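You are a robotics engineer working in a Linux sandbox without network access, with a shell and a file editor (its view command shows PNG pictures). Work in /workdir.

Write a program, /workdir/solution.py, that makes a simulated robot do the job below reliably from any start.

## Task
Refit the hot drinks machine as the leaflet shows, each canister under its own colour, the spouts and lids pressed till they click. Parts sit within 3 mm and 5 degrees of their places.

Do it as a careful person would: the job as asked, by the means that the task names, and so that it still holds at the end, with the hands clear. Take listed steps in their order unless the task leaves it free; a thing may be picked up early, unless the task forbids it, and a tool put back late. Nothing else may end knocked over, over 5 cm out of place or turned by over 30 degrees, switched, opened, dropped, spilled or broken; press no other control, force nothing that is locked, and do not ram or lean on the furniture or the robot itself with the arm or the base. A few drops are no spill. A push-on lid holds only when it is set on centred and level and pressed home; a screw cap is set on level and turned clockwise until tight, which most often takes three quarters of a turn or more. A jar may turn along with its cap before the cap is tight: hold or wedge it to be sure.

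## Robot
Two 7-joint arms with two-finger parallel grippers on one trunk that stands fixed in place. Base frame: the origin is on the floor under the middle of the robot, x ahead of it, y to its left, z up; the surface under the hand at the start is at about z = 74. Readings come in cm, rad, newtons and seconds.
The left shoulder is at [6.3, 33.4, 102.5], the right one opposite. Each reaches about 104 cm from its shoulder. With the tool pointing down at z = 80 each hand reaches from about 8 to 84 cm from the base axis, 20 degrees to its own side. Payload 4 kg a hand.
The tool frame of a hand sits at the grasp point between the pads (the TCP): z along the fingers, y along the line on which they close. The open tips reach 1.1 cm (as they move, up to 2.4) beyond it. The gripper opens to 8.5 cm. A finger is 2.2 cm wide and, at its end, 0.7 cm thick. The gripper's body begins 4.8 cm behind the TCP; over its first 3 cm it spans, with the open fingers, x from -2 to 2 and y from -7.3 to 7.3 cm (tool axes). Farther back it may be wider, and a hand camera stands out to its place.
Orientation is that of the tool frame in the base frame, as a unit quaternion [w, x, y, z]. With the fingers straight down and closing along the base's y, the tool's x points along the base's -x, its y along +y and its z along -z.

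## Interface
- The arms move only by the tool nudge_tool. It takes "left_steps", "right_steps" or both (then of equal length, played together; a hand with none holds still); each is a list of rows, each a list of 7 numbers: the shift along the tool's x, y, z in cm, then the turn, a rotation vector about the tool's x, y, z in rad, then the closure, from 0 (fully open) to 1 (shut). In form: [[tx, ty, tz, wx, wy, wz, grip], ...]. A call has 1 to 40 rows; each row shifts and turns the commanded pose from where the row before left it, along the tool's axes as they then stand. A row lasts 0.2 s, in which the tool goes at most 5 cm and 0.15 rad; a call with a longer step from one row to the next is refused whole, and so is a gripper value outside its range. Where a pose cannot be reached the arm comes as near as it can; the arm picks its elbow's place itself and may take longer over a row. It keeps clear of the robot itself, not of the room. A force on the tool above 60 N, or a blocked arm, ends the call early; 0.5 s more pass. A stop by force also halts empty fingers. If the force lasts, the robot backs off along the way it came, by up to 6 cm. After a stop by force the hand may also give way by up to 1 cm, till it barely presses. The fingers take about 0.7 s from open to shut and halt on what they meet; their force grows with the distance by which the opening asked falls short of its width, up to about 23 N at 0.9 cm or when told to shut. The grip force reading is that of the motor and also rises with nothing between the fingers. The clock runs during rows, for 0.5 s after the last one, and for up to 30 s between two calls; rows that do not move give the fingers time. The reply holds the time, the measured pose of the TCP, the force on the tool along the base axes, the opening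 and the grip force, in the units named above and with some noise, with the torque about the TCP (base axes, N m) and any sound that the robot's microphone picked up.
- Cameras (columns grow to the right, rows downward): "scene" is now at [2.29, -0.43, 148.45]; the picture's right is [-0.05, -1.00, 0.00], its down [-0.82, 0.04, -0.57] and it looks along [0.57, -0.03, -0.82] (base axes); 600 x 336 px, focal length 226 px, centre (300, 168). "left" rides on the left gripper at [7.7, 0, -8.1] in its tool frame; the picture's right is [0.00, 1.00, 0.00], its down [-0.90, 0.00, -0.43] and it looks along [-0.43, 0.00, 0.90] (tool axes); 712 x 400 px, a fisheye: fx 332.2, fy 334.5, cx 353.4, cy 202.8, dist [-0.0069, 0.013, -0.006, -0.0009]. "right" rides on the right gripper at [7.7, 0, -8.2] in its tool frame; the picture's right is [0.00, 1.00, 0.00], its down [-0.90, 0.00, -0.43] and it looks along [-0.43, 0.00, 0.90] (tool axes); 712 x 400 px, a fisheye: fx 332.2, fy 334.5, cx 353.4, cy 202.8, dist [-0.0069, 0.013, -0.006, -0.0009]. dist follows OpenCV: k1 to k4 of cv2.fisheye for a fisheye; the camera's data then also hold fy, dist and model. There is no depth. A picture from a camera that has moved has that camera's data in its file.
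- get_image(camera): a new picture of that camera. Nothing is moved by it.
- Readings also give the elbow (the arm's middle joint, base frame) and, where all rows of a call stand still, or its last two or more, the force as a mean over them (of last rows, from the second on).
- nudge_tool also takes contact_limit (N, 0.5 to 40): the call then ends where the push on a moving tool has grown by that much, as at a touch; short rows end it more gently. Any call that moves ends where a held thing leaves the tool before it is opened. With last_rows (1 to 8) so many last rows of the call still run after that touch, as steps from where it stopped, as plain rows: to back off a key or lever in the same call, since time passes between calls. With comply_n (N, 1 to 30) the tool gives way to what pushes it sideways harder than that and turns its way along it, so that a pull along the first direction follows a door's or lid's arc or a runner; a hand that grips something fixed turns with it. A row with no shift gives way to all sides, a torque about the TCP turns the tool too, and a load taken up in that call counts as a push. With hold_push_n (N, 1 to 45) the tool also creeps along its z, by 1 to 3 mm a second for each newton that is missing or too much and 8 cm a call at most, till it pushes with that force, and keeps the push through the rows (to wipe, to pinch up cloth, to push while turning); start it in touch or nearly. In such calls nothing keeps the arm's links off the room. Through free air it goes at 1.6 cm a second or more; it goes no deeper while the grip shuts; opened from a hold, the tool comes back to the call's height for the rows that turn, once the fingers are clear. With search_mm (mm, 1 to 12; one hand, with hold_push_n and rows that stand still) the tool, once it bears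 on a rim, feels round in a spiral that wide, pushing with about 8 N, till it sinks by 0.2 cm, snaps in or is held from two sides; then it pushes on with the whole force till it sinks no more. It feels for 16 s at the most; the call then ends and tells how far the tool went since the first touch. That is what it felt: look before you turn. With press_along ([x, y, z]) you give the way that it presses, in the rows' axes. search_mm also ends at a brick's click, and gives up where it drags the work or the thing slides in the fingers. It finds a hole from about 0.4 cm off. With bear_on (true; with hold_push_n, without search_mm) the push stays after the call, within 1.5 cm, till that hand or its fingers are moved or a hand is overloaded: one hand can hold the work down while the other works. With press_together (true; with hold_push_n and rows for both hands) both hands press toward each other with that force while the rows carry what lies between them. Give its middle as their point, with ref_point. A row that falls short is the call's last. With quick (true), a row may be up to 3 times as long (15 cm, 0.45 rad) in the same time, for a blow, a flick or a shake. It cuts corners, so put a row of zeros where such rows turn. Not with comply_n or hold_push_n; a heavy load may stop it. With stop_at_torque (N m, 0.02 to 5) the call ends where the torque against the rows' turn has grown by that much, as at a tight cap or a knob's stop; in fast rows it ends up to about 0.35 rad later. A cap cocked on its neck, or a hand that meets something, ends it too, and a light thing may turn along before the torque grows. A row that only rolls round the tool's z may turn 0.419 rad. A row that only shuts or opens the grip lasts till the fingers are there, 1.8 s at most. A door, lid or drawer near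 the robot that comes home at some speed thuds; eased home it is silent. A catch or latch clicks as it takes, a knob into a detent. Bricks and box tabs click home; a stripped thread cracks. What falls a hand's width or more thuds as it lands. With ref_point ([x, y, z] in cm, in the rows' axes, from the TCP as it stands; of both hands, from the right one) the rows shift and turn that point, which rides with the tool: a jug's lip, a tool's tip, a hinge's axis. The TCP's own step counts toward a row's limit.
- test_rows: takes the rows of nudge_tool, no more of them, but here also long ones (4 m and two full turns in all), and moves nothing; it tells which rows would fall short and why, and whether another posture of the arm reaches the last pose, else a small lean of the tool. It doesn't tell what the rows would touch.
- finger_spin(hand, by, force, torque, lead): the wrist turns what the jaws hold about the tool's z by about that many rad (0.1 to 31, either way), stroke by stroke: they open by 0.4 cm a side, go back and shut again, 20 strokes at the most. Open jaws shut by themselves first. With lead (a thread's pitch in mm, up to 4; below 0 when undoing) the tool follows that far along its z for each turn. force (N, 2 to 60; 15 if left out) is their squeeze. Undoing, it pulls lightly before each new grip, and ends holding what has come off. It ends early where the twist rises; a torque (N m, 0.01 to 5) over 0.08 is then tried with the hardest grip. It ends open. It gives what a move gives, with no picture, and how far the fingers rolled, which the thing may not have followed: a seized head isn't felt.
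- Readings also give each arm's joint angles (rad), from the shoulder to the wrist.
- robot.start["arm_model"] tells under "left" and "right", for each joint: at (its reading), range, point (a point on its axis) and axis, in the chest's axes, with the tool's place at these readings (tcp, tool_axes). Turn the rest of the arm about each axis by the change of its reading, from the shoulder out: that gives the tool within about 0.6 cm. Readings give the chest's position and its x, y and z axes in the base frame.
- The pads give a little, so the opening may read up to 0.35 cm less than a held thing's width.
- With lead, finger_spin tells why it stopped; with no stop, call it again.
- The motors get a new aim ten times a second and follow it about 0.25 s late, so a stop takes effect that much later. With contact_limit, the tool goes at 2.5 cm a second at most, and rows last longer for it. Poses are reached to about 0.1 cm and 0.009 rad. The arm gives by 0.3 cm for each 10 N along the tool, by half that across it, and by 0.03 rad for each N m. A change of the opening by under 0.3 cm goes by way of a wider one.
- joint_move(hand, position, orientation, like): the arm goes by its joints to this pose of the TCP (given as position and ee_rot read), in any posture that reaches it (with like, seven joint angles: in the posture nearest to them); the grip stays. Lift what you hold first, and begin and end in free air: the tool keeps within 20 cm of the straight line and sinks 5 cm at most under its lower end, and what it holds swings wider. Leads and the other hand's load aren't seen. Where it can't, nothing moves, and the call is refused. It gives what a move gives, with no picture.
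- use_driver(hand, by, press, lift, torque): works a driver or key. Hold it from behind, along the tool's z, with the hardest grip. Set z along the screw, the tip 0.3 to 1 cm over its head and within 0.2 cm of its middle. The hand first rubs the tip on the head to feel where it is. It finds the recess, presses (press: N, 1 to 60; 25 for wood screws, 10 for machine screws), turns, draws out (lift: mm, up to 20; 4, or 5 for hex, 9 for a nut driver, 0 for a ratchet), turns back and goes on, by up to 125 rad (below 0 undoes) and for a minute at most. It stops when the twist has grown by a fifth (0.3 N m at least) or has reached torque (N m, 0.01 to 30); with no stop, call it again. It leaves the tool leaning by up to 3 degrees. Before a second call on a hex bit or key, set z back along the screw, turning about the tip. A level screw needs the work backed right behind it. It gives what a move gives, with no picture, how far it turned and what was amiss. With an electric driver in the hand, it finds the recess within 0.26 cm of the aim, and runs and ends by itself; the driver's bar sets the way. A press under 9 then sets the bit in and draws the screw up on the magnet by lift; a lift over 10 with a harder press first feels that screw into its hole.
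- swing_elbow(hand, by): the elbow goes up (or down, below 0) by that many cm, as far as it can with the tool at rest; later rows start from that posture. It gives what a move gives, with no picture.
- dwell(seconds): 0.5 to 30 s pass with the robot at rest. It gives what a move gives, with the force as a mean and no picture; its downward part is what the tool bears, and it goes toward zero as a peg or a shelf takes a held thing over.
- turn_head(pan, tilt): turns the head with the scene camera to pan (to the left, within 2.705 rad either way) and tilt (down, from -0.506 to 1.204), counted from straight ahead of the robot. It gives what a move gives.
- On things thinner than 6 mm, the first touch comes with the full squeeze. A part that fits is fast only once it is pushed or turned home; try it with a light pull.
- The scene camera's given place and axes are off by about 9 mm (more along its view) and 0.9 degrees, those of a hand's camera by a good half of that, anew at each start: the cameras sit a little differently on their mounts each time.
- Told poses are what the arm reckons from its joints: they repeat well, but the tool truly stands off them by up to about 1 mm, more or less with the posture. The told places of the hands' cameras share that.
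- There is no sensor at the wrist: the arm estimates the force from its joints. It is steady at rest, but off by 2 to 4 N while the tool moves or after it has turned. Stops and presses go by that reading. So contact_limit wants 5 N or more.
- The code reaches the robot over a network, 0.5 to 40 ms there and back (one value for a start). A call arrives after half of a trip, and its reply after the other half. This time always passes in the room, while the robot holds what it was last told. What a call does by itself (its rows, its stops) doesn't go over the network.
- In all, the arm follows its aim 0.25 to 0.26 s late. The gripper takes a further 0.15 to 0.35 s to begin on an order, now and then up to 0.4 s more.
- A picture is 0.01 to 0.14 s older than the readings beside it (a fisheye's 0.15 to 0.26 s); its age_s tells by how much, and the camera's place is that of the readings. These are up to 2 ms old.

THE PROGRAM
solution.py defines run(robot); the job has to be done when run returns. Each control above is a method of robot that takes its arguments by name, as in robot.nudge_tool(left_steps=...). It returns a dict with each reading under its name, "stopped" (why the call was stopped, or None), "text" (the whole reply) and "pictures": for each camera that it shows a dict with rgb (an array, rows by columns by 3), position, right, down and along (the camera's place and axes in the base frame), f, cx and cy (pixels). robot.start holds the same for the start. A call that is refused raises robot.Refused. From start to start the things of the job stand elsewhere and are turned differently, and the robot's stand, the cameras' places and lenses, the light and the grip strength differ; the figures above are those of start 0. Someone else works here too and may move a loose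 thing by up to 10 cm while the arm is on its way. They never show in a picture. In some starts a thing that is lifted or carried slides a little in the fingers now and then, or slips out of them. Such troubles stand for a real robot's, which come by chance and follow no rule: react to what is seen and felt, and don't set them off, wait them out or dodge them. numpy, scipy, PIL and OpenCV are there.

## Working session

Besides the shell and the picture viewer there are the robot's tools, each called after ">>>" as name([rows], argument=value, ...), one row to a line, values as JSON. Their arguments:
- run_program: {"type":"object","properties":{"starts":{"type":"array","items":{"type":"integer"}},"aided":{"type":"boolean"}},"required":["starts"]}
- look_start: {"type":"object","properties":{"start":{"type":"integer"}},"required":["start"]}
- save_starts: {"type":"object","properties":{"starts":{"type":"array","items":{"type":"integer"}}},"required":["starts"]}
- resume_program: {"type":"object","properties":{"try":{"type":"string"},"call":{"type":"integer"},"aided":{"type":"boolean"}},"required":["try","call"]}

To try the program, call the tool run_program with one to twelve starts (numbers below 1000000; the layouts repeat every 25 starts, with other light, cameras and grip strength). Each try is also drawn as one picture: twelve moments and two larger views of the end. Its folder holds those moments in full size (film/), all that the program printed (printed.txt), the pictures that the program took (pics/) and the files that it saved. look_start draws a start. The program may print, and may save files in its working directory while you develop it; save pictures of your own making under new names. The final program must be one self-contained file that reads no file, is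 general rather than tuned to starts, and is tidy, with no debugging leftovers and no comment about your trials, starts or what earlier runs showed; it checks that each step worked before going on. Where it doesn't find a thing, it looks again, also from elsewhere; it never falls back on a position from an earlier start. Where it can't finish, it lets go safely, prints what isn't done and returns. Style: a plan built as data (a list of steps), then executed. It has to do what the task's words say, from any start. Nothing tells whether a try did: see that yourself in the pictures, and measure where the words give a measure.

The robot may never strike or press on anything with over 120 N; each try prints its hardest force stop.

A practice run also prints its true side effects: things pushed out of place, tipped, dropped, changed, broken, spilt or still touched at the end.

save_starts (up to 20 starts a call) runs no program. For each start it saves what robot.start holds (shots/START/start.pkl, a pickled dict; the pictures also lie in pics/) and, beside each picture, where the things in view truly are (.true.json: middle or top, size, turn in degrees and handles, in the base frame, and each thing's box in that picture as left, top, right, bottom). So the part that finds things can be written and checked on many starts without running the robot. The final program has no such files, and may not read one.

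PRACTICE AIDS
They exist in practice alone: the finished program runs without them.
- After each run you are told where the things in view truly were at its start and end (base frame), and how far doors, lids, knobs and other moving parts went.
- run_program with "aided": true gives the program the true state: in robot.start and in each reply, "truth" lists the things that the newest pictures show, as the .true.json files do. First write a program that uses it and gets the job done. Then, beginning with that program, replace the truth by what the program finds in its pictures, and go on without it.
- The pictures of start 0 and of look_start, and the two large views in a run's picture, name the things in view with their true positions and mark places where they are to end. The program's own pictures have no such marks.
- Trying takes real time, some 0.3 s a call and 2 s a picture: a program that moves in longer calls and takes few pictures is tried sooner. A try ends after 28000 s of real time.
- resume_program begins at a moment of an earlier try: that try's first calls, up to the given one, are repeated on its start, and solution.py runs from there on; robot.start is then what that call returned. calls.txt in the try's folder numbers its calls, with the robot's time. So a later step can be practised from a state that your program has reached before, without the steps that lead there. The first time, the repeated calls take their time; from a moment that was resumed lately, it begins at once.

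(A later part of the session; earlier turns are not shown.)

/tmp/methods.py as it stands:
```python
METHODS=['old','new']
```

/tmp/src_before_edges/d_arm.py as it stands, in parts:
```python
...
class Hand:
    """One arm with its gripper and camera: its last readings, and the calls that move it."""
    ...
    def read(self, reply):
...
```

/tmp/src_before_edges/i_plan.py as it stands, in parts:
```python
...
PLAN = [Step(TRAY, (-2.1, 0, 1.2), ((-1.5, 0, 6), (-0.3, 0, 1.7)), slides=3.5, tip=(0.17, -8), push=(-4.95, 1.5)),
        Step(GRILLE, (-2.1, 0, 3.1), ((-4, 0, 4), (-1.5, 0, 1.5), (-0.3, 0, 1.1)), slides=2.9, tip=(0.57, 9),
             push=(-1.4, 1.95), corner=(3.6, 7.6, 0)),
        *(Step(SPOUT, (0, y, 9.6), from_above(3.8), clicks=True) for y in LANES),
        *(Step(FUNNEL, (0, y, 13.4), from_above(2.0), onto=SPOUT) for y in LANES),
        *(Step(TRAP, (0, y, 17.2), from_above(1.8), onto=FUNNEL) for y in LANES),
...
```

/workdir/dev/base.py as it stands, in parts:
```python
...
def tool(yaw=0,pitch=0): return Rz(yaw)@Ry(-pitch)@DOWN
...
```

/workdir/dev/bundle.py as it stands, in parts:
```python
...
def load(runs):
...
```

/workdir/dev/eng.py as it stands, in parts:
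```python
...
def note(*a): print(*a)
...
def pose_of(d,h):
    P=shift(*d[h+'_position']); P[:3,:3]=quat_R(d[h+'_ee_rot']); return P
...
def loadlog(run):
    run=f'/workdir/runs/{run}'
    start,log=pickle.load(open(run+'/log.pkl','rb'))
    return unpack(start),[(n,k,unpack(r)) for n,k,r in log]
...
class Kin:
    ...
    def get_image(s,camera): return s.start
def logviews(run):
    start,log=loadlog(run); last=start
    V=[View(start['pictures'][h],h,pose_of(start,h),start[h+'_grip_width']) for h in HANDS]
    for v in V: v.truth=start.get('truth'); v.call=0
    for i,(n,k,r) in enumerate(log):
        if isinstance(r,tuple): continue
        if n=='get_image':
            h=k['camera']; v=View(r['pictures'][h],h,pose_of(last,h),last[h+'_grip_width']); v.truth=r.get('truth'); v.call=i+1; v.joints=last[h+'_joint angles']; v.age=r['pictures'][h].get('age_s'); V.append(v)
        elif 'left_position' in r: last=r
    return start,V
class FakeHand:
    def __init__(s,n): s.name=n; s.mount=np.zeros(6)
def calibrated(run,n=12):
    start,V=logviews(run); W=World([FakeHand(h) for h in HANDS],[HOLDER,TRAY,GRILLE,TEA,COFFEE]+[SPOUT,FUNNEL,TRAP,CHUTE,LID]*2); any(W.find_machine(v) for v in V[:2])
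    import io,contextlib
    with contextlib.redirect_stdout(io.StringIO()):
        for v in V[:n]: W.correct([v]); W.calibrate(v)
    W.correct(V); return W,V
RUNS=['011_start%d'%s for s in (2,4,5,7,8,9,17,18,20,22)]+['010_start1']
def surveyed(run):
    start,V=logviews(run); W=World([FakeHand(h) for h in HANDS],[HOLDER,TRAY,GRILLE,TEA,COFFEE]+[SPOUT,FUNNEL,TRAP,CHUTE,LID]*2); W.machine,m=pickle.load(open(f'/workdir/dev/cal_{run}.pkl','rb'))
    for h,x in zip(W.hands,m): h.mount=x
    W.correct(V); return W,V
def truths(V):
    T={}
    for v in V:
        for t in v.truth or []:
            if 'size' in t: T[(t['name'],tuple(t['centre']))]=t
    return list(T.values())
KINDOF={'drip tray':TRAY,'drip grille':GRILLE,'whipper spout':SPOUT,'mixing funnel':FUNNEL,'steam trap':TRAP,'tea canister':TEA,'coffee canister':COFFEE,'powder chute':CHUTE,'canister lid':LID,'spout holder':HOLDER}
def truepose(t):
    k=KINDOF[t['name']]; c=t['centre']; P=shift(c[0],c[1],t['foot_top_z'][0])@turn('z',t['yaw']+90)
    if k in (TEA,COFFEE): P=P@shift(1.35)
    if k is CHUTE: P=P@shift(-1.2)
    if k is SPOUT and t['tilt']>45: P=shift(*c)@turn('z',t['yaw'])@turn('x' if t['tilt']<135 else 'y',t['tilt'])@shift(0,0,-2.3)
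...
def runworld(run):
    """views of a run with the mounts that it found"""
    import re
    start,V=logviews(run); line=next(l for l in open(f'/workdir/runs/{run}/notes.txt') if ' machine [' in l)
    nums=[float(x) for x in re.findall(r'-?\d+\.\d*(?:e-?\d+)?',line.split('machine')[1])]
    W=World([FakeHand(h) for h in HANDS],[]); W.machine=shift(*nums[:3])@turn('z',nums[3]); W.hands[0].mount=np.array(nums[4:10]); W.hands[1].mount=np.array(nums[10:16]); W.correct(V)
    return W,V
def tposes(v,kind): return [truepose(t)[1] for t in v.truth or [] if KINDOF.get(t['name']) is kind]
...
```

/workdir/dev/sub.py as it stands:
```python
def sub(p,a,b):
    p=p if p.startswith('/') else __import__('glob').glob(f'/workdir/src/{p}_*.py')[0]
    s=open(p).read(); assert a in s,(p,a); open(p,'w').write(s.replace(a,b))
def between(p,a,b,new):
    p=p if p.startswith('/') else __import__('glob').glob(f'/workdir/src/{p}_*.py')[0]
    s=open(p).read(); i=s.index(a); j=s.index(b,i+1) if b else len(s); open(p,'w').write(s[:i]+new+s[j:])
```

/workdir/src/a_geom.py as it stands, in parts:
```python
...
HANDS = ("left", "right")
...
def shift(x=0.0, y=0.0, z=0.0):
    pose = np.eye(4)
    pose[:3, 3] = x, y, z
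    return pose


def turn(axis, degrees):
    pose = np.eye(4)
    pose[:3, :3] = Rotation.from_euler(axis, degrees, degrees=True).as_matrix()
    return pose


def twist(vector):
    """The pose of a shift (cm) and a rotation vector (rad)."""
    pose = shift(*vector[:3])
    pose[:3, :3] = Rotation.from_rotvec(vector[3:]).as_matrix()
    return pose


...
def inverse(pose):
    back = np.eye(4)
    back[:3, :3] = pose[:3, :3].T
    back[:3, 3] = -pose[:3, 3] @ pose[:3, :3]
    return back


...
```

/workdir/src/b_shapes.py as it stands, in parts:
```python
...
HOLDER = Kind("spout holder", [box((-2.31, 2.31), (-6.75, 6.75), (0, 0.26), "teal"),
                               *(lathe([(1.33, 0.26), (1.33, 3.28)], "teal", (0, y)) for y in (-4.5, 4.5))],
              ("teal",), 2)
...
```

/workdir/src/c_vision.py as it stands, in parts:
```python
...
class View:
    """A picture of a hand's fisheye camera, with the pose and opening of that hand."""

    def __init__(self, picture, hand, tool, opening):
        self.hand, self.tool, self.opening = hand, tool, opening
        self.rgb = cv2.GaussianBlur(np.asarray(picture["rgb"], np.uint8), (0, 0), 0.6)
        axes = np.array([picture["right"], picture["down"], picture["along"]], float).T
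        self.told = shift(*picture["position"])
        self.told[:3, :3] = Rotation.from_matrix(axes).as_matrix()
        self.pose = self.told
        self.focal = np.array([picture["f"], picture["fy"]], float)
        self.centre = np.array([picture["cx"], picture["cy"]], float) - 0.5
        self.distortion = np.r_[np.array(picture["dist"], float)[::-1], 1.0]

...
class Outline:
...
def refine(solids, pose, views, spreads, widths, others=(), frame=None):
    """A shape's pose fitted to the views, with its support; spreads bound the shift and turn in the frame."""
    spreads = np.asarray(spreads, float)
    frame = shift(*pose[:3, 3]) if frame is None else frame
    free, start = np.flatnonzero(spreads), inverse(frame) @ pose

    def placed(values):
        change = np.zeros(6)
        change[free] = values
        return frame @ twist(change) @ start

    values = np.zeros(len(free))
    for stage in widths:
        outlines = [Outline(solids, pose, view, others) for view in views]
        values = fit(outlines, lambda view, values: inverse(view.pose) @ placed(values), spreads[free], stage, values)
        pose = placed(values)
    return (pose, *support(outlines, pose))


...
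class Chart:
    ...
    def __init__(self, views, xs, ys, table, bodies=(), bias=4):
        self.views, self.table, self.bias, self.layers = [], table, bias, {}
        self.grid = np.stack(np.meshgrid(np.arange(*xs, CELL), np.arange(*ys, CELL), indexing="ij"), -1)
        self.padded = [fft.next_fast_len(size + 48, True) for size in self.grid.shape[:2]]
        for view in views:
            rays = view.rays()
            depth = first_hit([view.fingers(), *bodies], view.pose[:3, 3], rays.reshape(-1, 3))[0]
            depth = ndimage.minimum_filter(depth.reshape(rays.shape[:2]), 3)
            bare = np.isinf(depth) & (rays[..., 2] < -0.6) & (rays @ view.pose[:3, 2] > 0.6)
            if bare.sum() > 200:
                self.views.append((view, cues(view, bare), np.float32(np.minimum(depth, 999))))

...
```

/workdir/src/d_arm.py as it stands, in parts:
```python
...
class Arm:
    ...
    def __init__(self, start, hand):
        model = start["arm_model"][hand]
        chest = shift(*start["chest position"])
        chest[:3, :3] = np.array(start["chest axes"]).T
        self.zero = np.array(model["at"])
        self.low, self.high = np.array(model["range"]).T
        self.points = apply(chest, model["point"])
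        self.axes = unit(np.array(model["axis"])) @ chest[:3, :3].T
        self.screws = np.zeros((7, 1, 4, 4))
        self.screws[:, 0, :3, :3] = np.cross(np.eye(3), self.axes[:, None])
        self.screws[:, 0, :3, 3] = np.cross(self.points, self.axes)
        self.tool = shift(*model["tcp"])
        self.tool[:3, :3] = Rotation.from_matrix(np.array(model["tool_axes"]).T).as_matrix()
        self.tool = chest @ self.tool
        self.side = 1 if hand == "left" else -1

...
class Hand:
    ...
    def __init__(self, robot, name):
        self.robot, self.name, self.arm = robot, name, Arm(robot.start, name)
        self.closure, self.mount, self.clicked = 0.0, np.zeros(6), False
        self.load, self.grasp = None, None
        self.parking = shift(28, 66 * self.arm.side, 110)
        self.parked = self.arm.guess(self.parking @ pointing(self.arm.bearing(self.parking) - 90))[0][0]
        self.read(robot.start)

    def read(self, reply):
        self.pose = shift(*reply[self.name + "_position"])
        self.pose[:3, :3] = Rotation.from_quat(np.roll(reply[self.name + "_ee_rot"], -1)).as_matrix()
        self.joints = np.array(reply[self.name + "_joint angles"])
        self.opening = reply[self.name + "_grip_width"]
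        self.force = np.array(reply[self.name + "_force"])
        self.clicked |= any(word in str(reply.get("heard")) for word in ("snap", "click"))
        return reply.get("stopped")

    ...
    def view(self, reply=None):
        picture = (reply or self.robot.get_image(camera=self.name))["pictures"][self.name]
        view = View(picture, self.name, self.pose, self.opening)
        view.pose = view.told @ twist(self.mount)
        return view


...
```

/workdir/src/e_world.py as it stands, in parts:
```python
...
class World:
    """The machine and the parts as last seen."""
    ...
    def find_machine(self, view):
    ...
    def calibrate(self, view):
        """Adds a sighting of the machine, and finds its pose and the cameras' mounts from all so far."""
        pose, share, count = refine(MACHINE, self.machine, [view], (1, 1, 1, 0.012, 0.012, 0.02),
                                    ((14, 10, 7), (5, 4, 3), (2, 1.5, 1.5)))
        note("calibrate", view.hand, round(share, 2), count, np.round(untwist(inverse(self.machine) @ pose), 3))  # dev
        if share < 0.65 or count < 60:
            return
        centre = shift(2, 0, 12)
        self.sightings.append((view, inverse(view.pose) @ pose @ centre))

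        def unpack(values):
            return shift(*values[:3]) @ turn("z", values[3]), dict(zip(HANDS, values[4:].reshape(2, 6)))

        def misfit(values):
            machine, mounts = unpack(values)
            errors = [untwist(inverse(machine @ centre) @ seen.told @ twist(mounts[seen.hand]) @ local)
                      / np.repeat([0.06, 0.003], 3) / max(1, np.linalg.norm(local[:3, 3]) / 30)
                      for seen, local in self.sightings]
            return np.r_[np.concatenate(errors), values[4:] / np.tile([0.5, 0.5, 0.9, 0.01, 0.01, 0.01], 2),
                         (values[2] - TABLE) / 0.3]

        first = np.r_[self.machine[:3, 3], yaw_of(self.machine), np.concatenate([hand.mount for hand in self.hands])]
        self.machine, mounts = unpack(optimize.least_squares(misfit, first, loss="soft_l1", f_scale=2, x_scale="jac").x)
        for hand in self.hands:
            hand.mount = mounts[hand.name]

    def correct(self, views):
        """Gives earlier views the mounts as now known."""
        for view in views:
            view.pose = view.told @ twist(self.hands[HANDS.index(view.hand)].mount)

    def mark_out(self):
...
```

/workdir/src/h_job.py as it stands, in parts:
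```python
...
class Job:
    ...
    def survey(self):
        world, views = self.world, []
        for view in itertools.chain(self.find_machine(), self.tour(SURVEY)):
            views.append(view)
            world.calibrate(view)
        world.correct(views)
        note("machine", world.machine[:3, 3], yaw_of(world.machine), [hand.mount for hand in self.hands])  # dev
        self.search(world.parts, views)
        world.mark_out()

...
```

```bash
cd /workdir; cat > /tmp/ed.py <<'EOF'
from sub import *
sub('c','''    def __init__(self, picture, hand, tool, opening):
        self.hand, self.tool, self.opening = hand, tool, opening
''','''    def __init__(self, picture, hand):
        self.hand, self.tool, self.opening, self.pose = hand, hand.pose, hand.opening, hand.pose @ hand.camera
''')
sub('c','''        axes = np.array([picture["right"], picture["down"], picture["along"]], float).T
        self.told = shift(*picture["position"])
        self.told[:3, :3] = Rotation.from_matrix(axes).as_matrix()
        self.pose = self.told
''','')
sub('a','''def twist(vector):''','''def placed(origin, axes):
    """The pose with that origin and those x, y and z axes."""
    pose = shift(*origin)
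    pose[:3, :3] = Rotation.from_matrix(np.array(axes, float).T).as_matrix()
    return pose


def twist(vector):''')
sub('c','''    def placed(values):''','''    def moved(values):''')
sub('c','''inverse(view.pose) @ placed(values), spreads[free], stage, values)
        pose = placed(values)''','''inverse(view.pose) @ moved(values), spreads[free], stage, values)
        pose = moved(values)''')
sub('d','''        chest = shift(*start["chest position"])
        chest[:3, :3] = np.array(start["chest axes"]).T
''','''        chest = placed(start["chest position"], start["chest axes"])
''')
sub('d','''        self.tool = shift(*model["tcp"])
        self.tool[:3, :3] = Rotation.from_matrix(np.array(model["tool_axes"]).T).as_matrix()
        self.tool = chest @ self.tool
''','''        self.tool = chest @ placed(model["tcp"], model["tool_axes"])
''')
sub('d','''        self.read(robot.start)

''','''        self.read(robot.start)
        picture = robot.start["pictures"][name]
        self.told = inverse(self.pose) @ placed(picture["position"], [picture[axis] for axis in ("right", "down", "along")])

    @property
    def camera(self):
        """The camera's pose in the tool frame: as told, and corrected for how it sits on its mount."""
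        return self.told @ twist(self.mount)

''')
sub('d','''        picture = (reply or self.robot.get_image(camera=self.name))["pictures"][self.name]
        view = View(picture, self.name, self.pose, self.opening)
        view.pose = view.told @ twist(self.mount)
        return view
''','''        return View((reply or self.robot.get_image(camera=self.name))["pictures"][self.name], self)
''')
sub('e','''dict(zip(HANDS, values[4:].reshape(2, 6)))''','''dict(zip(self.hands, values[4:].reshape(2, 6)))''')
sub('e','''seen.told @ twist(mounts[seen.hand]) @ local)''','''seen.tool @ seen.hand.told @ twist(mounts[seen.hand]) @ local)''')
sub('e','''mounts[hand.name]

    def correct(self, views):
        """Gives earlier views the mounts as now known."""
        for view in views:
            view.pose = view.told @ twist(self.hands[HANDS.index(view.hand)].mount)
''','''mounts[hand]
''')
sub('e','''note("calibrate", view.hand,''','''note("calibrate", view.hand.name,''')
sub('h','''        world.correct(views)
''','''        for view in views:
            view.pose = view.tool @ view.hand.camera
''')
E='/workdir/dev/eng.py'
between(E,'def logviews(run):','RUNS=[','''class FakeHand:
    camera=Hand.camera
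    def __init__(s,n): s.name=n; s.mount=np.zeros(6)
def correct(V):
    for v in V: v.pose=v.tool@v.hand.camera
def logviews(run):
    start,log=loadlog(run); last=start; H={h:FakeHand(h) for h in HANDS}
    def view(r,h):
        H[h].pose,H[h].opening=pose_of(last,h),last[h+'_grip_width']; p=r['pictures'][h]
        if r is start: H[h].told=inverse(H[h].pose)@placed(p['position'],[p[a] for a in('right','down','along')])
        v=View(p,H[h]); v.truth=r.get('truth'); v.call=0; v.joints=last[h+'_joint angles']; return v
    V=[view(start,h) for h in HANDS]
    for i,(n,k,r) in enumerate(log):
        if isinstance(r,tuple): continue
        if n=='get_image': V.append(view(r,k['camera'])); V[-1].call=i+1
        elif 'left_position' in r: last=r
    return start,V
def calibrated(run,n=12):
    start,V=logviews(run); W=World([v.hand for v in V[:2]],[HOLDER]+[s.kind for s in PLAN]); any(W.find_machine(v) for v in V[:2])
    import io,contextlib
    with contextlib.redirect_stdout(io.StringIO()):
        for v in V[:n]: correct([v]); W.calibrate(v)
    correct(V); return W,V
''')
sub(E,'''    W=World([FakeHand(h) for h in HANDS],[]); W.machine=shift(*nums[:3])@turn('z',nums[3]); W.hands[0].mount=np.array(nums[4:10]); W.hands[1].mount=np.array(nums[10:16]); W.correct(V)
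''','''    if run<'015': return calibrated(run)
    W=World([v.hand for v in V[:2]],[]); W.machine=shift(*nums[:3])@turn('z',nums[3]); W.hands[0].mount=np.array(nums[4:10]); W.hands[1].mount=np.array(nums[10:16]); correct(V)
''')
EOF
dev/py /tmp/ed.py; cat dev/sub.py; grep -n "RUNS=\[" dev/eng.py; dev/py mkloads.py 014;  dev/py loadtest.py -v
```

```text
def sub(p,a,b):
    p=p if p.startswith('/') else __import__('glob').glob(f'/workdir/src/{p}_*.py')[0]
    s=open(p).read(); assert a in s,(p,a); open(p,'w').write(s.replace(a,b))
def between(p,a,b,new):
    p=p if p.startswith('/') else __import__('glob').glob(f'/workdir/src/{p}_*.py')[0]
    s=open(p).read(); i=s.index(a); j=s.index(b,i+1) if b else len(s); open(p,'w').write(s[:i]+new+s[j:])
103:RUNS=['011_start%d'%s for s in (2,4,5,7,8,9,17,18,20,22)]+['010_start1']
== old
chute            n 24 change rms [0.15 0.13 0.08] abs rms [0.09 0.05 0.08] max [0.18 0.13 0.19] rot [0.6 2.3 2.9] share [0.66 0.7  0.77]
coffee canister  n 14 change rms [0.07 0.07 0.08] abs rms [0.08 0.06 0.06] max [0.14 0.12 0.1 ] rot [0.8 1.1 1.1] share [0.81 0.83 0.87]
drip tray        n 23 change rms [0.24 0.11 0.09] abs rms [0.11 0.08 0.09] max [0.21 0.16 0.15] rot [2.8 3.7 3.8] share [0.7  0.71 0.83]
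funnel           n 24 change rms [0.06 0.09 0.04] abs rms [0.05 0.05 0.05] max [0.11 0.14 0.12] rot [0.4 0.6 0.8] share [0.75 0.75 0.86]
grille           n 19 change rms [0.09 0.05 0.04] abs rms [0.12 0.08 0.09] max [0.29 0.12 0.17] rot [0.6 1.4 3.1] share [0.71 0.73 0.77]
lid              n 36 change rms [0.12 0.08 0.34] abs rms [0.09 0.07 0.32] max [0.27 0.2  1.07] rot [0.7 4.3 8.1] share [0.59 0.67 0.78]
spout            n 37 change rms [0.11 0.1  0.13] abs rms [0.09 0.05 0.13] max [0.23 0.14 0.33] rot [0.4 1.1 2.6] share [0.57 0.68 0.75]
steam trap       n 24 change rms [0.07 0.08 0.05] abs rms [0.07 0.05 0.07] max [0.14 0.09 0.14] rot [0.5 0.9 1.7] share [0.74 0.78 0.83]
tea canister     n 16 change rms [0.11 0.08 0.08] abs rms [0.06 0.67 0.08] max [0.11 2.67 0.13] rot [0.9 1.3 1.7] share [0.76 0.81 0.86]
    lid 014_start25 327 [0.02 0.03 0.  ] [ 0.02  0.02 -0.57] 5.2 0.71
    lid 014_start25 337 [0.03 0.08 0.07] [ 0.01  0.01 -0.47] 4.2 0.79
    lid 014_start25 339 [0.04 0.03 0.02] [ 0.18  0.12 -1.08] 5.2 0.74
    lid 014_start25 343 [ 0.04  0.04 -0.02] [ 0.11  0.06 -0.71] 2.0 0.73
    lid 014_start25 345 [-0.05  0.05  0.03] [ 0.05  0.08 -0.83] 8.1 0.63
    lid 014_start25 349 [-0.05  0.02  0.05] [ 0.17  0.05 -0.76] 4.4 0.67
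    spout 014_start29 187 [-0.08 -0.02 -0.03] [ 0.23  0.03 -0.36] 2.6 0.77
    spout 014_start29 189 [-0.03 -0.02 -0.08] [ 0.24  0.03 -0.36] 2.5 0.71
    drip tray 014_start30 62 [0.   0.2  0.02] [-0.35  0.03 -0.09] 2.8 0.87
    drip tray 014_start30 66 [0.08 0.26 0.1 ] [-0.36  0.03 -0.09] 3.0 0.86
    drip tray 014_start30 68 [0.05 0.22 0.05] [-0.35  0.02 -0.09] 3.1 0.86
    spout 014_start30 196 [ 0.16 -0.16 -0.03] [ 0.03  0.08 -0.  ] 0.6 0.71
    drip tray 014_start32 95 [ 0.04  0.11 -0.01] [ 0.04 -0.15  0.13] 2.2 0.73
    lid 014_start32 421 [-0.02 -0.13  0.26] [ 0.15  0.02 -0.11] 1.9 0.67
    chute 014_start33 319 [-0.03 -0.04  0.01] [ 0.16  0.16 -0.06] 2.9 0.83
    chute 014_start33 336 [-0.02 -0.07  0.05] [ 0.11  0.19 -0.03] 1.7 0.74
    spout 014_start43 148 [ 0.03 -0.02  0.07] [ 0.16  0.02 -0.22] 0.9 0.79
    chute 014_start43 356 [-0.16 -0.09  0.01] [ 0.2   0.13 -0.15] 1.7 0.86
    chute 014_start43 358 [-0.24 -0.08  0.01] [ 0.19  0.11 -0.16] 1.8 0.83
    lid 014_start43 393 [-0.14 -0.01 -0.04] [ 0.15  0.04 -0.07] 0.9 0.81
    lid 014_start43 412 [-0.12 -0.13 -0.08] [ 0.14  0.03 -0.09] 0.6 0.82
    lid 014_start43 414 [-0.14 -0.13 -0.04] [ 0.14  0.04 -0.09] 0.6 0.78
    drip tray 014_start44 84 [-0.05  0.01  0.04] [-0.31 -0.01 -0.15] 2.9 0.85
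    drip tray 014_start44 88 [-0.07  0.01  0.04] [-0.32 -0.01 -0.14] 3.0 0.85
    drip tray 014_start44 93 [ 0.01 -0.02 -0.04] [-0.32 -0.01 -0.14] 3.3 0.83
    drip tray 014_start44 98 [-0.03 -0.07 -0.08] [-0.32 -0.   -0.12] 3.6 0.85
    drip tray 014_start44 103 [-0.06 -0.03 -0.04] [-0.33  0.01 -0.09] 3.8 0.89
    drip tray 014_start44 107 [ 0.02 -0.   -0.08] [-0.32  0.01 -0.08] 3.8 0.9
    drip tray 014_start44 109 [ 0.02 -0.   -0.08] [-0.31  0.01 -0.07] 3.8 0.9
    drip tray 014_start44 111 [ 0.01 -0.   -0.08] [-0.3   0.   -0.06] 3.7 0.9
== new
chute            n 24 change rms [0.08 0.11 0.04] abs rms [0.1  0.05 0.05] max [0.17 0.13 0.14] rot [0.4 0.6 1. ] share [0.63 0.67 0.72]
coffee canister  n 14 change rms [0.07 0.07 0.08] abs rms [0.08 0.06 0.06] max [0.14 0.12 0.1 ] rot [0.8 1.1 1.1] share [0.81 0.83 0.87]
drip tray        n 23 change rms [0.24 0.11 0.11] abs rms [0.11 0.08 0.11] max [0.22 0.16 0.29] rot [0.9 3.7 3.8] share [0.61 0.7  0.83]
funnel           n 24 change rms [0.06 0.09 0.04] abs rms [0.05 0.05 0.05] max [0.11 0.14 0.12] rot [0.4 0.6 0.8] share [0.75 0.75 0.86]
grille           n 19 change rms [0.06 0.05 0.03] abs rms [0.13 0.07 0.09] max [0.29 0.12 0.17] rot [0.6 0.9 1.1] share [0.64 0.72 0.77]
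lid              n 36 change rms [0.07 0.08 0.07] abs rms [0.08 0.05 0.07] max [0.18 0.1  0.15] rot [0.6 0.9 1.1] share [0.55 0.59 0.72]
spout            n 37 change rms [0.07 0.09 0.09] abs rms [0.1  0.04 0.14] max [0.27 0.09 0.31] rot [0.3 0.6 0.7] share [0.48 0.56 0.74]
steam trap       n 24 change rms [0.05 0.08 0.04] abs rms [0.07 0.05 0.07] max [0.13 0.09 0.14] rot [0.3 0.8 1. ] share [0.72 0.74 0.82]
tea canister     n 16 change rms [0.1  0.08 0.05] abs rms [0.07 0.67 0.08] max [0.15 2.67 0.13] rot [0.9 1.3 1.7] share [0.66 0.79 0.86]
    drip tray 014_start30 62 [0.   0.2  0.02] [-0.35  0.03 -0.09] 2.8 0.87
    drip tray 014_start30 66 [0.08 0.26 0.1 ] [-0.36  0.03 -0.09] 3.0 0.86
    drip tray 014_start30 68 [0.05 0.22 0.05] [-0.35  0.02 -0.09] 3.1 0.86
    spout 014_start30 196 [ 0.16 -0.16 -0.03] [ 0.03  0.08 -0.  ] 0.6 0.71
    drip tray 014_start32 95 [ 0.04  0.11 -0.01] [-0.08 -0.13  0.28] 0.4 0.7
    spout 014_start33 157 [ 0.06 -0.07 -0.07] [0.14 0.09 0.22] 0.6 0.65
    spout 014_start33 159 [ 0.01  0.01 -0.05] [0.13 0.11 0.21] 0.7 0.63
    chute 014_start43 358 [-0.24 -0.08  0.01] [ 0.01  0.1  -0.01] 0.2 0.73
    drip tray 014_start44 84 [-0.05  0.01  0.04] [-0.31 -0.01 -0.15] 2.9 0.85
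    drip tray 014_start44 88 [-0.07  0.01  0.04] [-0.32 -0.01 -0.14] 3.0 0.85
    drip tray 014_start44 93 [ 0.01 -0.02 -0.04] [-0.32 -0.01 -0.14] 3.3 0.83
    drip tray 014_start44 98 [-0.03 -0.07 -0.08] [-0.32 -0.   -0.12] 3.6 0.85
    drip tray 014_start44 103 [-0.06 -0.03 -0.04] [-0.33  0.01 -0.09] 3.8 0.89
    drip tray 014_start44 107 [ 0.02 -0.   -0.08] [-0.32  0.01 -0.08] 3.8 0.9
    drip tray 014_start44 109 [ 0.02 -0.   -0.08] [-0.31  0.01 -0.07] 3.8 0.9
    drip tray 014_start44 111 [ 0.01 -0.   -0.08] [-0.3   0.   -0.06] 3.7 0.9
```

```bash
cd /workdir; grep -B14 -A8 "TROUBLE" runs/014_start30/notes.txt | cut -c1-200; echo; grep -B22 -A16 "TROUBLE the grille" runs/014_start32/notes.txt | cut -c1-200
```

```text
 251 #119 posture [-0.232  0.279  1.014  1.48  -0.236  1.513 -2.15 ] [-0.982  0.205 -0.     1.457  0.     1.479 -2.411]
 266 #123 travel right 49 [0.3  0.52] None
 266 #124 observe spout 0.62 34 [-0.05 -0.05 -0.02  0.    0.    0.  ] ERR 0.04 -0.03 -0.18 yaw 0 tilt 0
 270 #126 close 0.74 34 [-0.06  0.06  0.09  0.    0.    0.  ] ERR -0.02 0.03 -0.09 yaw 0 tilt 0
 272 #127 grip right spout 3.2 [-0.5  0.6  3.7]
 272 #128 held 0.69 34 [ 0.01 -0.07  0.    0.    0.    0.  ] ERR 0.01 -0.10 -0.18 yaw 0 tilt 0
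 280 #131 travel right 14 [0.04 0.22] None
 280 #132 register 0.87 240 [-0.028 -0.028  0.038 -0.    -0.    -0.001]
 280 #132 load spout 42 firm 0.72 [-0.01 -0.01 -0.01 -0.   -0.   -0.  ] loose 0.71 [ 0.02 -0.01 -0.06 -0.   -0.   -0.  ] ERR 0.00 -0.09 -0.10 yaw 0 tilt 0
 282 #134 register 0.89 193 [-0.023 -0.02   0.046 -0.001 -0.    -0.001]
 282 #134 load spout 42 firm 0.74 [0.01 0.01 0.   0.   0.   0.  ] loose 0.70 [ 0.06  0.01 -0.04  0.01 -0.01  0.  ] ERR 0.05 -0.07 -0.12 yaw 0 tilt 0
 282 #134 aim [ 0.03  0.06 -0.14] [0.02 0.1 ]
 288 #135 touch [0.05 0.01 0.09] [-0.7  1.  -0.1] False
 291 #136 press [ 0.03 -0.    0.09] [-0.5 -0.5  0.9] False
 296 #138 TROUBLE the spout can't be set down as it is held
 297 #140 load spout 42 firm 0.74 [-0.    0.   -0.01 -0.   -0.   -0.  ] loose 0.70 [ 0.05 -0.   -0.06 -0.   -0.   -0.  ] ERR 0.01 -0.05 -0.17 yaw 0 tilt 0
 297 #140 posture [ 0.272  0.972 -1.147  1.011  0.857  1.58   1.99 ] [ 0.684  0.733  0.003  1.038 -0.001  1.366  2.464]
 303 #143 travel right 7 [0.05 0.12] None
 312 #148 observe spout 0.86 34 [ 0.01  0.04 -0.04  0.    0.    0.  ] ERR 0.13 -0.02 -0.12 yaw 0 tilt 0
 312 #148 move spout left True 0.3 0/0 0/0 3.2 5.2 5.2
 320 #150 travel right 21 [0.14 0.34] None
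 322 #151 posture [-0.141  0.307  1.168  1.487 -0.283  1.532  2.416] [-0.987  0.196 -0.001  1.463 -0.002  1.483  2.1  ]
 330 #154 travel left 19 [0.14 0.26] None

 284 #117 grip left grille 0.99 [-0.9 -0.6  0.3]
 284 #118 held 0.89 82 [ 0.06  0.13  0.   -0.   -0.   -0.  ] ERR 0.14 0.08 0.01 yaw -0 tilt 0
 300 #122 travel left 54 [0.04 0.35] None
 300 #123 load grille 82 firm 0.59 [ 0.02 -0.01  0.01 -0.    0.   -0.  ] loose 0.92 [-0.07 -0.04  0.27  0.    0.01  0.  ] ERR 0.10 0.09 -0.00 yaw 0 tilt 0
 309 #128 observe grille 0.79 117 [-0.1   0.01  0.    0.    0.   -0.  ] ERR -0.01 0.06 0.01 yaw -0 tilt 0
 309 #128 move grille right True 3.6 0/24 0/15 1.0 3.0 3.0
 315 #130 travel left 18 [0.15 0.19] None
 317 #131 posture [-0.159  0.305  1.15   1.482 -0.281  1.536  2.136] [-0.991  0.199 -0.001  1.457 -0.004  1.487  1.826]
 327 #134 travel right 22 [0.33 0.16] None
 327 #135 observe grille 0.83 124 [-0.03  0.02  0.    0.    0.   -0.01] ERR -0.03 0.07 0.01 yaw -1 tilt 0
 331 #137 close 0.8 101 [0.23 0.02 0.   0.   0.   0.01] ERR 0.19 0.09 0.01 yaw -0 tilt 0
 332 #138 grip right grille 0.99 [ 0.3  1.4 -0.2]
 332 #139 held 0.81 93 [-0.06  0.09  0.   -0.    0.    0.  ] ERR -0.09 0.16 0.01 yaw 0 tilt 0
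 336 #140 posture [ 0.873  0.726 -0.73   1.93   1.143  0.993  0.829] [1.411 0.586 0.071 1.953 0.657 0.623 1.232]
 342 #143 travel right 11 [0.05 0.34] None
 345 #145 register 0.55 18 [0. 0. 0. 0. 0. 0.]
 345 #145 load grille 91 firm 0.78 [-0.01 -0.01  0.01 -0.   -0.01 -0.  ] loose 0.78 [-0.03 -0.02  0.04 -0.   -0.01 -0.  ] ERR -0.03 0.13 0.05 yaw 0 tilt 9
 346 #147 register 0.78 55 [ 0.037 -0.067 -0.022 -0.001 -0.    -0.001]
 346 #147 load grille 91 firm 0.78 [ 0.02 -0.01  0.02  0.   -0.   -0.  ] loose 0.79 [ 0.01 -0.02  0.03 -0.   -0.   -0.  ] ERR 0.02 0.07 -0.03 yaw -0 tilt 9
 346 #147 aim [ 0.04 -0.03  0.05] [0.09 0.27]
 351 #150 tuck -0.36 [-1.2  1.2  3.7]
 353 #151 touch [-0.02  0.02  0.28] [-0.9 -1.2  1.1] False
 358 #153 TROUBLE the grille can't be set down as it is held
 359 #155 load grille 92 firm 0.52 [ 0.01  0.02  0.01 -0.    0.01 -0.  ] loose 0.88 [-0.15  0.02  0.41  0.01 -0.02  0.  ] ERR 0.13 0.14 -0.09 yaw -0 tilt 8
 360 #157 load grille 91 firm 0.87 [ 0.01 -0.    0.01 -0.    0.    0.  ] loose 0.87 [ 0.01 -0.01  0.01 -0.    0.   -0.  ] ERR 0.13 0.13 -0.09 yaw -0 tilt 8
 364 #159 travel right 11 [0.13 0.12] None
 372 #164 observe grille 0.76 124 [ 0.01  0.05  0.    0.    0.   -0.  ] ERR 0.20 0.10 0.01 yaw -0 tilt 0
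 372 #164 move grille right True 3.6 0/24 0/15 1.0 3.0 3.0
 376 #166 travel right 1 [0.06 0.2 ] None
 376 #167 observe grille 0.71 124 [ 0.03 -0.03  0.    0.    0.   -0.  ] ERR 0.22 0.07 0.01 yaw -0 tilt 0
 380 #169 close 0.79 102 [ 0.08  0.01  0.    0.    0.   -0.  ] ERR 0.31 0.07 0.01 yaw -0 tilt 0
 381 #170 grip right grille 0.99 [1.3 2.5 1.4]
 381 #171 held 0.71 95 [ 0.06  0.04  0.    0.   -0.   -0.01] ERR 0.29 0.10 0.01 yaw -1 tilt 0
 388 #174 travel right 11 [0.12 0.17] None
 390 #176 register 0.37 18 [0. 0. 0. 0. 0. 0.]
 390 #176 load grille 90 firm 0.74 [ 0.01 -0.01  0.02  0.    0.01  0.  ] loose 0.72 [-0.07 -0.02  0.09  0.01  0.02  0.01] ERR 0.22 0.13 -0.09 yaw -0 tilt 9
 392 #178 register 0.68 56 [ 0.006 -0.04  -0.007 -0.001 -0.    -0.001]
 392 #178 load grille 90 firm 0.69 [-0.03  0.01  0.   -0.    0.01  0.01] loose 0.73 [-0.1   0.01  0.07 -0.    0.02 -0.  ] ERR 0.28 0.10 -0.07 yaw -1 tilt 8
 392 #178 aim [-0.09 -0.09 -0.01] [0.06 0.57]
```

```bash
cd /workdir; cat > dev/calls.py <<'EOF'
import sys,pickle,numpy as np
log=pickle.load(open(f'/workdir/runs/{sys.argv[1]}/log.pkl','rb'))[1]
for i in range(int(sys.argv[2]),int(sys.argv[3])+1):
    n,k,r=log[i-1]
    if isinstance(r,tuple): print(i,n,r); continue
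    if n=='get_image':
        if len(sys.argv)>4: print(i,'img',[(t['centre'],t['tilt'],t['yaw']) for t in r.get('truth') or [] if sys.argv[4] in t['name']])
        continue
    if n=='test_rows': print(i,n,r['text'][:200]); continue
    h='left' if 'left_steps' in k or k.get('hand')=='left' else 'right'; rows=k.get(h+'_steps',[])
    print(i,n,h,len(rows),{a:b for a,b in k.items() if 'steps' not in a and a not in('position','orientation','like')},r['time_s'],r[h+'_position'],r[h+'_force'],r[h+'_grip_width'],r.get('heard'),r['stopped'])
EOF
dev/py calls.py 014_start30 131 140 spout; echo;  dev/py calls.py 014_start32 145 157 grille; grep -h " touch \| press \| felt \| move " runs/014*/notes.txt | grep -A2 "move spout.*True" | grep -v move | cut -c1-90
```

```text
131 nudge_tool right 17 {} 279.6 [51.83, 4.38, 96.57] [-0.9, 0.1, -1.6] 3.2 None None
132 img [([56.4, -15.9, 76.3], 0, -58.0), ([51.8, 4.4, 93.8], 0, -60.0), ([65.0, -22.5, 75.7], 0, -90.0)]
133 nudge_tool right 11 {'contact_limit': 7} 282.5 [51.79, 4.42, 92.54] [1.5, -2.4, 0.4] 3.2 None None
134 img [([56.4, -15.9, 76.3], 0, -58.0), ([51.7, 4.4, 89.8], 0, -60.0), ([65.0, -22.5, 75.7], 0, -90.0)]
135 nudge_tool right 26 {'contact_limit': 6} 288.0 [51.9, 4.44, 88.78] [-0.7, 1.0, -0.1] 3.2 None stopped in row 24 (right hand): the force on the tool changed by as much as was asked; the commanded pose now lies on the row's line, as far along as the tool got
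136 nudge_tool right 12 {'contact_limit': 14} 290.6 [51.88, 4.43, 88.78] [-0.5, -0.5, 0.9] 3.2 None stopped in row 10 (right hand): the force on the tool changed by as much as was asked; the commanded pose now lies on the row's line, as far along as the tool got
137 nudge_tool right 10 {'contact_limit': 15} 293.1 [51.84, 4.49, 92.42] [1.7, 0.5, -1.9] 3.2 None None
138 nudge_tool right 11 {'contact_limit': 12} 295.9 [51.81, 4.39, 96.54] [-1.0, -0.5, 0.4] 3.2 None None
139 nudge_tool right 2 {} 296.8 [51.82, 4.38, 96.53] [-0.8, -1.0, 0.0] 3.2 None None
140 img [([56.4, -15.9, 76.3], 0, -58.0), ([51.8, 4.4, 93.8], 0, -60.0), ([65.0, -22.5, 75.7], 0, -90.0)]

145 img [([35.5, 34.9, 80.1], 9, 90.0)]
146 nudge_tool right 5 {'contact_limit': 7} 346.3 [36.31, 34.94, 82.14] [2.2, 0.2, -0.1] 0.99 None None
147 img [([36.7, 34.9, 79.8], 9, 90.0)]
148 nudge_tool right 6 {'contact_limit': 7} 348.5 [36.51, 34.64, 81.66] [0.2, 0.1, -0.1] 0.99 None None
149 nudge_tool right 12 {'contact_limit': 6} 349.2 [36.51, 34.63, 81.63] [0.2, -0.3, -1.7] 0.99 None None
150 nudge_tool right 8 {'contact_limit': 7} 351.4 [36.53, 34.6, 81.47] [-1.2, 1.2, 3.7] 0.99 None None
151 nudge_tool right 9 {'contact_limit': 6} 353.4 [36.56, 34.64, 81.32] [-0.9, -1.2, 1.1] 1.05 None stopped in row 7 (right hand): the force on the tool changed by as much as was asked; the commanded pose now lies on the row's line, as far along as the tool got
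152 nudge_tool right 4 {'contact_limit': 15} 354.7 [36.36, 34.68, 82.07] [1.1, 0.3, -2.1] 0.99 None None
153 nudge_tool right 13 {'contact_limit': 12} 357.8 [32.63, 34.93, 85.03] [1.0, -0.9, -0.9] 0.99 None None
154 nudge_tool right 2 {} 358.8 [32.64, 34.93, 85.03] [0.3, -0.7, -0.7] 0.99 None None
155 img [([33.1, 34.9, 82.4], 8, 90.0)]
156 nudge_tool right 2 {} 359.8 [32.64, 34.93, 85.04] [0.2, -0.7, -0.2] 0.99 None None
157 img [([33.1, 34.9, 82.4], 8, 90.0)]
 236 #118 touch [-0.06 -0.04  0.08] [ 0.1 -1.2 -0.1] True
 239 #119 press [-0.06 -0.04  0.08] [-1.2 -1.1 -0.6] True
 291 #151 touch [-0.02 -0.02  0.02] [-1.  -0.7 -0.9] True
 294 #152 press [-0.02 -0.02  0.02] [-0.2 -0.3  0.7] True
--
 268 #123 touch [0.03 0.03 0.02] [ 1.9 -1.7 -1.7] True
 270 #124 press [0.03 0.03 0.02] [-1.2  0.5  1. ] True
 408 #190 touch [ 0.   -0.03  0.06] [-0.1  1.4  0.5] True
 411 #191 press [ 0.01 -0.04  0.06] [-4.3  0.5 12.1] True
--
 288 #135 touch [0.05 0.01 0.09] [-0.7  1.  -0.1] False
 291 #136 press [ 0.03 -0.    0.09] [-0.5 -0.5  0.9] False
 353 #167 touch [-0.03 -0.   -0.04] [ 1.  -0.2  1.4] True
 355 #168 press [-0.03 -0.   -0.04] [ 0.9 -0.6 -0.9] True
 400 #189 touch [ 0.01 -0.02 -0.06] [ 1.4 -2.8  1.6] False
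 403 #190 press [ 0.03  0.02 -0.06] [0.6 0.7 0.2] False
--
 343 #154 touch [ 0.03 -0.01 -0.05] [2.7 2.5 0.6] True
 346 #155 press [ 0.02 -0.01 -0.04] [ 0.3  0.  -0.3] True
--
 455 #210 touch [ 0.   -0.   -0.03] [0.5 0.5 0.2] True
 458 #211 press [ 0.   -0.   -0.03] [-0.2  0.4  0.4] True
 542 #250 touch [-0.11 -0.04  0.09] [-1.2 -2.2 -2.3] True
 544 #251 press [-0.11 -0.04  0.09] [-4.2 -3.4  0.7] True
--
 238 #118 touch [ 0.03 -0.03 -0.07] [-1.3 -0.7 -1.1] True
 241 #119 press [ 0.02 -0.03 -0.07] [ 0.9  0.5 -0.5] True
--
 337 #160 touch [-0.09 -0.03  0.29] [-2.1  0.9  1.6] False
 338 #161 felt [-0.19 -0.02  0.04] [-0.1 -0.4  0.7] True
--
 276 #125 touch [ 0.11 -0.02  0.09] [4.  0.9 0.4] True
 279 #126 press [ 0.1  -0.02  0.09] [1.2 0.  0.7] True
--
 421 #189 touch [-0.22 -0.02  0.08] [-1.5 -1.1  1.4] True
 424 #190 press [-0.23 -0.03  0.07] [-0.6  0.4  1.3] True
```

```bash
cd /workdir; sed -n '/ #148 move/,/ #215/p' runs/014_start30/notes.txt | cut -c1-170 | tail -42; dev/py calls.py 014_start30 186 204 whipper; grep -n -i "click\|snap\|seat\|home\|latch" runs/014_start30/*.txt | grep -v notes | head
```

```text
 348 #166 register 0.93 197 [-0.021  0.004 -0.044  0.001 -0.001 -0.001]
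 348 #166 load spout 35 firm 0.71 [-0.01  0.01 -0.01  0.    0.   -0.  ] loose 0.71 [ 0.    0.01 -0.04  0.01  0.   -0.  ] ERR -0.01 -0.06 -0.12 yaw 0 tilt 1
 348 #166 aim [ 0.08  0.06 -0.  ] [0.03 0.06]
 353 #167 touch [-0.03 -0.   -0.04] [ 1.  -0.2  1.4] True
 355 #168 press [-0.03 -0.   -0.04] [ 0.9 -0.6 -0.9] True
 358 #171 register 0.93 236 [-0.003  0.039 -0.013  0.001 -0.001 -0.   ]
 358 #171 inspect spout 34 level 0.84 [-0.02 -0.01  0.    0.    0.    0.  ] free 0.84 [-0.03 -0.01  0.06  0.   -0.01  0.  ] ERR 0.00 -0.04 -0.07 yaw 0 tilt 0
 358 #171 move spout right True 1.6 89/0 0/0 3.2 5.2 5.2
 364 #173 travel left 17 [0.49 0.48] None
 364 #173 posture [-0.267  0.258  0.955  1.478 -0.206  1.515  2.482] [-0.985  0.199  0.     1.457  0.004  1.489  2.248]
 373 #176 travel right 24 [0.3 0.3] None
 373 #177 observe spout 0.83 34 [ 0.17  0.07 -0.    0.    0.    0.  ] ERR 0.25 0.02 -0.07 yaw 0 tilt 0
 378 #179 close 0.87 42 [ 0.01 -0.04 -0.    0.    0.    0.  ] ERR 0.26 -0.02 -0.07 yaw 0 tilt 0
 379 #180 grip right spout 3.2 [1.9 0.  0.4]
 379 #181 held 0.74 42 [ 0.05 -0.08  0.    0.    0.    0.  ] ERR 0.23 0.07 -0.07 yaw 0 tilt 0
 392 #185 travel right 40 [0.07 0.22] None
 392 #186 register 0.92 217 [-0.047 -0.017  0.032 -0.     0.    -0.   ]
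 392 #186 load spout 40 firm 0.67 [ 0.03  0.02  0.02 -0.    0.01  0.  ] loose 0.70 [ 0.1   0.04 -0.01 -0.    0.01 -0.  ] ERR 0.10 -0.11 -0.12 yaw 0 tilt 0
 395 #188 register 0.93 170 [-0.064 -0.026 -0.004 -0.     0.     0.   ]
 395 #188 load spout 42 firm 0.71 [ 0.02  0.03  0.02 -0.    0.    0.  ] loose 0.65 [ 0.08  0.04 -0.02 -0.   -0.    0.  ] ERR 0.05 -0.09 -0.15 yaw 0 tilt 0
 395 #188 aim [0.09 0.07 0.01] [0.06 0.19]
 400 #189 touch [ 0.01 -0.02 -0.06] [ 1.4 -2.8  1.6] False
 403 #190 press [ 0.03  0.02 -0.06] [0.6 0.7 0.2] False
 408 #192 posture [ 0.169  0.724 -0.77   1.26   0.504  1.339  2.224] [0.562 0.601 0.002 1.281 0.007 1.25  2.581]
 412 #195 travel right 1 [0.07 0.27] None
 412 #196 register 0.91 224 [-0.06  -0.006  0.019 -0.     0.     0.   ]
 412 #196 load spout 42 firm 0.69 [ 0.01 -0.    0.01  0.    0.    0.  ] loose 0.67 [ 0.06 -0.   -0.03  0.   -0.    0.  ] ERR 0.08 -0.03 -0.13 yaw 0 tilt 0
 415 #198 register 0.92 171 [-0.073 -0.032 -0.017 -0.     0.001  0.   ]
 415 #198 load spout 42 firm 0.70 [ 0.    0.03 -0.   -0.    0.    0.  ] loose 0.68 [ 0.04  0.03 -0.04 -0.   -0.    0.  ] ERR -0.01 -0.02 -0.17 yaw 0 tilt 1
 415 #198 aim [0.08 0.01 0.02] [0.04 0.13]
 420 #199 touch [ 0.03 -0.   -0.04] [ 1.4 -2.2  0.1] True
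 423 #200 press [ 0.03 -0.   -0.04] [-0.4  1.3 -1.4] True
 427 #203 register 0.94 215 [-0.067 -0.04   0.016 -0.     0.    -0.   ]
 427 #203 inspect spout 34 level 0.81 [-0.02 -0.    0.    0.    0.    0.  ] free 0.80 [-0.03  0.02  0.05  0.01 -0.01 -0.  ] ERR 0.02 -0.03 -0.07 yaw 0 tilt 0
 427 #203 move funnel right True 0.1 -15/0 0/0 5.65 7.7 7.7
 433 #206 travel right 11 [0.01 0.17] None
 433 #207 observe funnel 0.89 112 [ 0.01 -0.07  0.    0.    0.    0.  ] ERR 0.05 -0.11 -0.07 yaw 0 tilt 0
 437 #209 close 0.86 108 [-0.01  0.01  0.    0.    0.    0.  ] ERR 0.04 -0.10 -0.07 yaw 0 tilt 0
 439 #210 grip right funnel 5.5 [ 0.8 -0.8 -0.4]
 439 #211 held 0.79 104 [-0.  -0.1  0.   0.   0.   0. ] ERR 0.02 -0.11 -0.07 yaw 0 tilt 0
 446 #214 travel right 13 [0.09 0.35] None
 446 #215 register 0.93 203 [-0.05  -0.037  0.017 -0.001  0.    -0.001]
186 img [([51.7, -4.3, 93.7], 0, -148.0), ([51.8, 4.4, 85.9], 0, -60.0)]
187 nudge_tool right 10 {'contact_limit': 7} 395.2 [51.85, -4.31, 92.66] [-0.5, 2.9, -0.4] 3.2 None None
188 img [([51.7, -4.3, 89.8], 0, -148.0), ([51.8, 4.4, 85.9], 0, -60.0)]
189 nudge_tool right 25 {'contact_limit': 6} 400.2 [51.94, -4.38, 88.78] [1.4, -2.8, 1.6] 3.2 None stopped in row 22 (right hand): the force on the tool changed by as much as was asked; the commanded pose now lies on the row's line, as far along as the tool got
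190 nudge_tool right 12 {'contact_limit': 14} 402.8 [51.96, -4.34, 88.78] [0.6, 0.7, 0.2] 3.2 None stopped in row 10 (right hand): the force on the tool changed by as much as was asked; the commanded pose now lies on the row's line, as far along as the tool got
191 nudge_tool right 10 {'contact_limit': 15} 405.3 [51.98, -4.38, 92.64] [-1.6, 1.1, -2.0] 3.2 None None
192 nudge_tool right 12 {'contact_limit': 12} 408.2 [51.82, -4.33, 96.59] [0.7, -0.3, -0.1] 3.2 None None
193 joint_move right 0 {'hand': 'right'} 411.0 [51.8, -4.33, 96.64] [0.5, -0.1, 0.0] 3.2 None None
194 test_rows every row is in reach
195 nudge_tool right 4 {} 412.4 [51.89, -4.37, 96.57] [0.7, -0.7, 1.5] 3.2 None None
196 img [([51.7, -4.4, 93.7], 0, -148.0), ([51.8, 4.4, 85.9], 0, -60.0)]
197 nudge_tool right 10 {'contact_limit': 7} 415.1 [51.89, -4.38, 92.66] [-1.3, 0.7, 0.3] 3.2 None None
198 img [([51.8, -4.4, 89.8], 1, -148.0), ([51.8, 4.4, 85.9], 0, -60.0)]
199 nudge_tool right 26 {'contact_limit': 6} 420.4 [51.98, -4.38, 88.82] [1.4, -2.2, 0.1] 3.2 snap stopped in row 23 (right hand): the force on the tool changed by as much as was asked; the commanded pose now lies on the row's line, as far along as the tool got
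200 nudge_tool right 12 {'contact_limit': 14} 423.1 [51.98, -4.38, 88.82] [-0.4, 1.3, -1.4] 3.2 None stopped in row 11 (right hand): the force on the tool changed by as much as was asked; the commanded pose now lies on the row's line, as far along as the tool got
201 nudge_tool right 1 {} 424.5 [51.98, -4.38, 88.82] [-0.2, 0.7, -1.0] 5.25 None None
202 nudge_tool right 8 {} 426.6 [51.94, -4.38, 95.85] [0.1, 1.5, -0.8] 5.25 None None
203 img [([51.8, -4.4, 85.9], 0, -148.0), ([51.8, 4.4, 85.9], 0, -60.0)]
204 nudge_tool right 1 {} 429.5 [51.94, -4.38, 95.84] [0.6, 1.1, -0.9] 7.74 None None
```

```bash
cd /workdir; cat > /tmp/q4.py <<'EOF'
import pickle,glob,collections
log=pickle.load(open(f'/workdir/runs/014_start30/log.pkl','rb'))[1]
for i in (189,190,191,199): 
    r=log[i-1][2]; print(i,[l for l in r['text'].split('\n') if 'left' not in l and 'chest' not in l and 'joint' not in l and 'elbow' not in l])
C=collections.Counter()
for f in sorted(glob.glob('/workdir/runs/01[2-4]*/log.pkl')):
    log=pickle.load(open(f,'rb'))[1]
    print(f[14:-8],[(i+1,r['heard'],k.get('contact_limit',k.get('hold_push_n'))) for i,(n,k,r) in enumerate(log) if isinstance(r,dict) and r.get('heard')])
EOF
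dev/py /tmp/q4.py; cat runs/014_start30/printed.txt; ls runs/014_start30
```

```text
189 ['time_s: 400.2', 'right_position: [51.94, -4.38, 88.78]', 'right_ee_rot: [0.007, 0.003, 1.0, 0.002]', 'right_force: [1.4, -2.8, 1.6]', 'right_ft_torque: [0.52, -0.03, -0.17]', 'right_grip_width: 3.2', 'right_grip_force: 34.0', "stopped in row 22 (right hand): the force on the tool changed by as much as was asked; the commanded pose now lies on the row's line, as far along as the tool got"]
190 ['time_s: 402.8', 'right_position: [51.96, -4.34, 88.78]', 'right_ee_rot: [0.007, 0.003, 1.0, 0.002]', 'right_force: [0.6, 0.7, 0.2]', 'right_ft_torque: [-0.11, 0.06, 0.03]', 'right_grip_width: 3.2', 'right_grip_force: 34.0', "stopped in row 10 (right hand): the force on the tool changed by as much as was asked; the commanded pose now lies on the row's line, as far along as the tool got"]
191 ['time_s: 405.3', 'right_position: [51.98, -4.38, 92.64]', 'right_ee_rot: [0.008, -0.001, 1.0, 0.004]', 'right_force: [-1.6, 1.1, -2.0]', 'right_mean force: [-1.42, 0.75, -2.15]', 'right_ft_torque: [-0.18, -0.05, -0.03]', 'right_grip_width: 3.2', 'right_grip_force: 34.3']
199 ['time_s: 420.4', 'right_position: [51.98, -4.38, 88.82]', 'right_ee_rot: [0.005, -0.002, 1.0, 0.001]', 'right_force: [1.4, -2.2, 0.1]', 'right_ft_torque: [0.41, 0.46, -0.09]', 'right_grip_width: 3.2', 'right_grip_force: 33.6', 'heard: snap', "stopped in row 23 (right hand): the force on the tool changed by as much as was asked; the commanded pose now lies on the row's line, as far along as the tool got"]
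012_start0 []
012_start2 []
013_start0 [(125, 'snap', 6), (145, 'snap', 10), (325, 'snap', 6), (344, 'snap', 6)]
013_start16 [(111, 'snap', 14), (128, 'snap', 6), (305, 'snap', 6), (329, 'snap', 6)]
013_start3 [(157, 'snap', 10), (175, 'snap', 6), (341, 'snap', 14), (358, 'snap', 6)]
013_start6 []
014_start25 [(118, 'snap', 6), (151, 'snap', 6), (374, 'snap', 6), (393, 'snap', 6)]
014_start29 [(123, 'snap', 6), (190, 'snap', 6), (394, 'snap', 6), (413, 'snap', 6)]
014_start30 [(167, 'snap', 6), (199, 'snap', 6), (392, 'snap', 6), (416, 'snap', 10)]
014_start31 [(154, 'snap', 6)]
014_start32 [(210, 'snap', 6), (250, 'snap', 6), (426, 'snap', 6), (446, 'snap', 6)]
014_start33 [(118, 'snap', 6), (161, 'snap', 10), (358, 'snap', 6), (382, 'snap', 6)]
014_start43 [(125, 'snap', 6), (189, 'snap', 6), (396, 'snap', 6), (415, 'snap', 6)]
014_start44 []
spout: the spout can't be set down as it is held
real 1447 s, sim 898 s, calls 423 {'joint_move': 112, 'test_rows': 69, 'nudge_tool': 936, 'get_image': 184}
calls.txt
film
film.png
log.pkl
notes.txt
pics
printed.txt
solution.py
worlds.pkl
```

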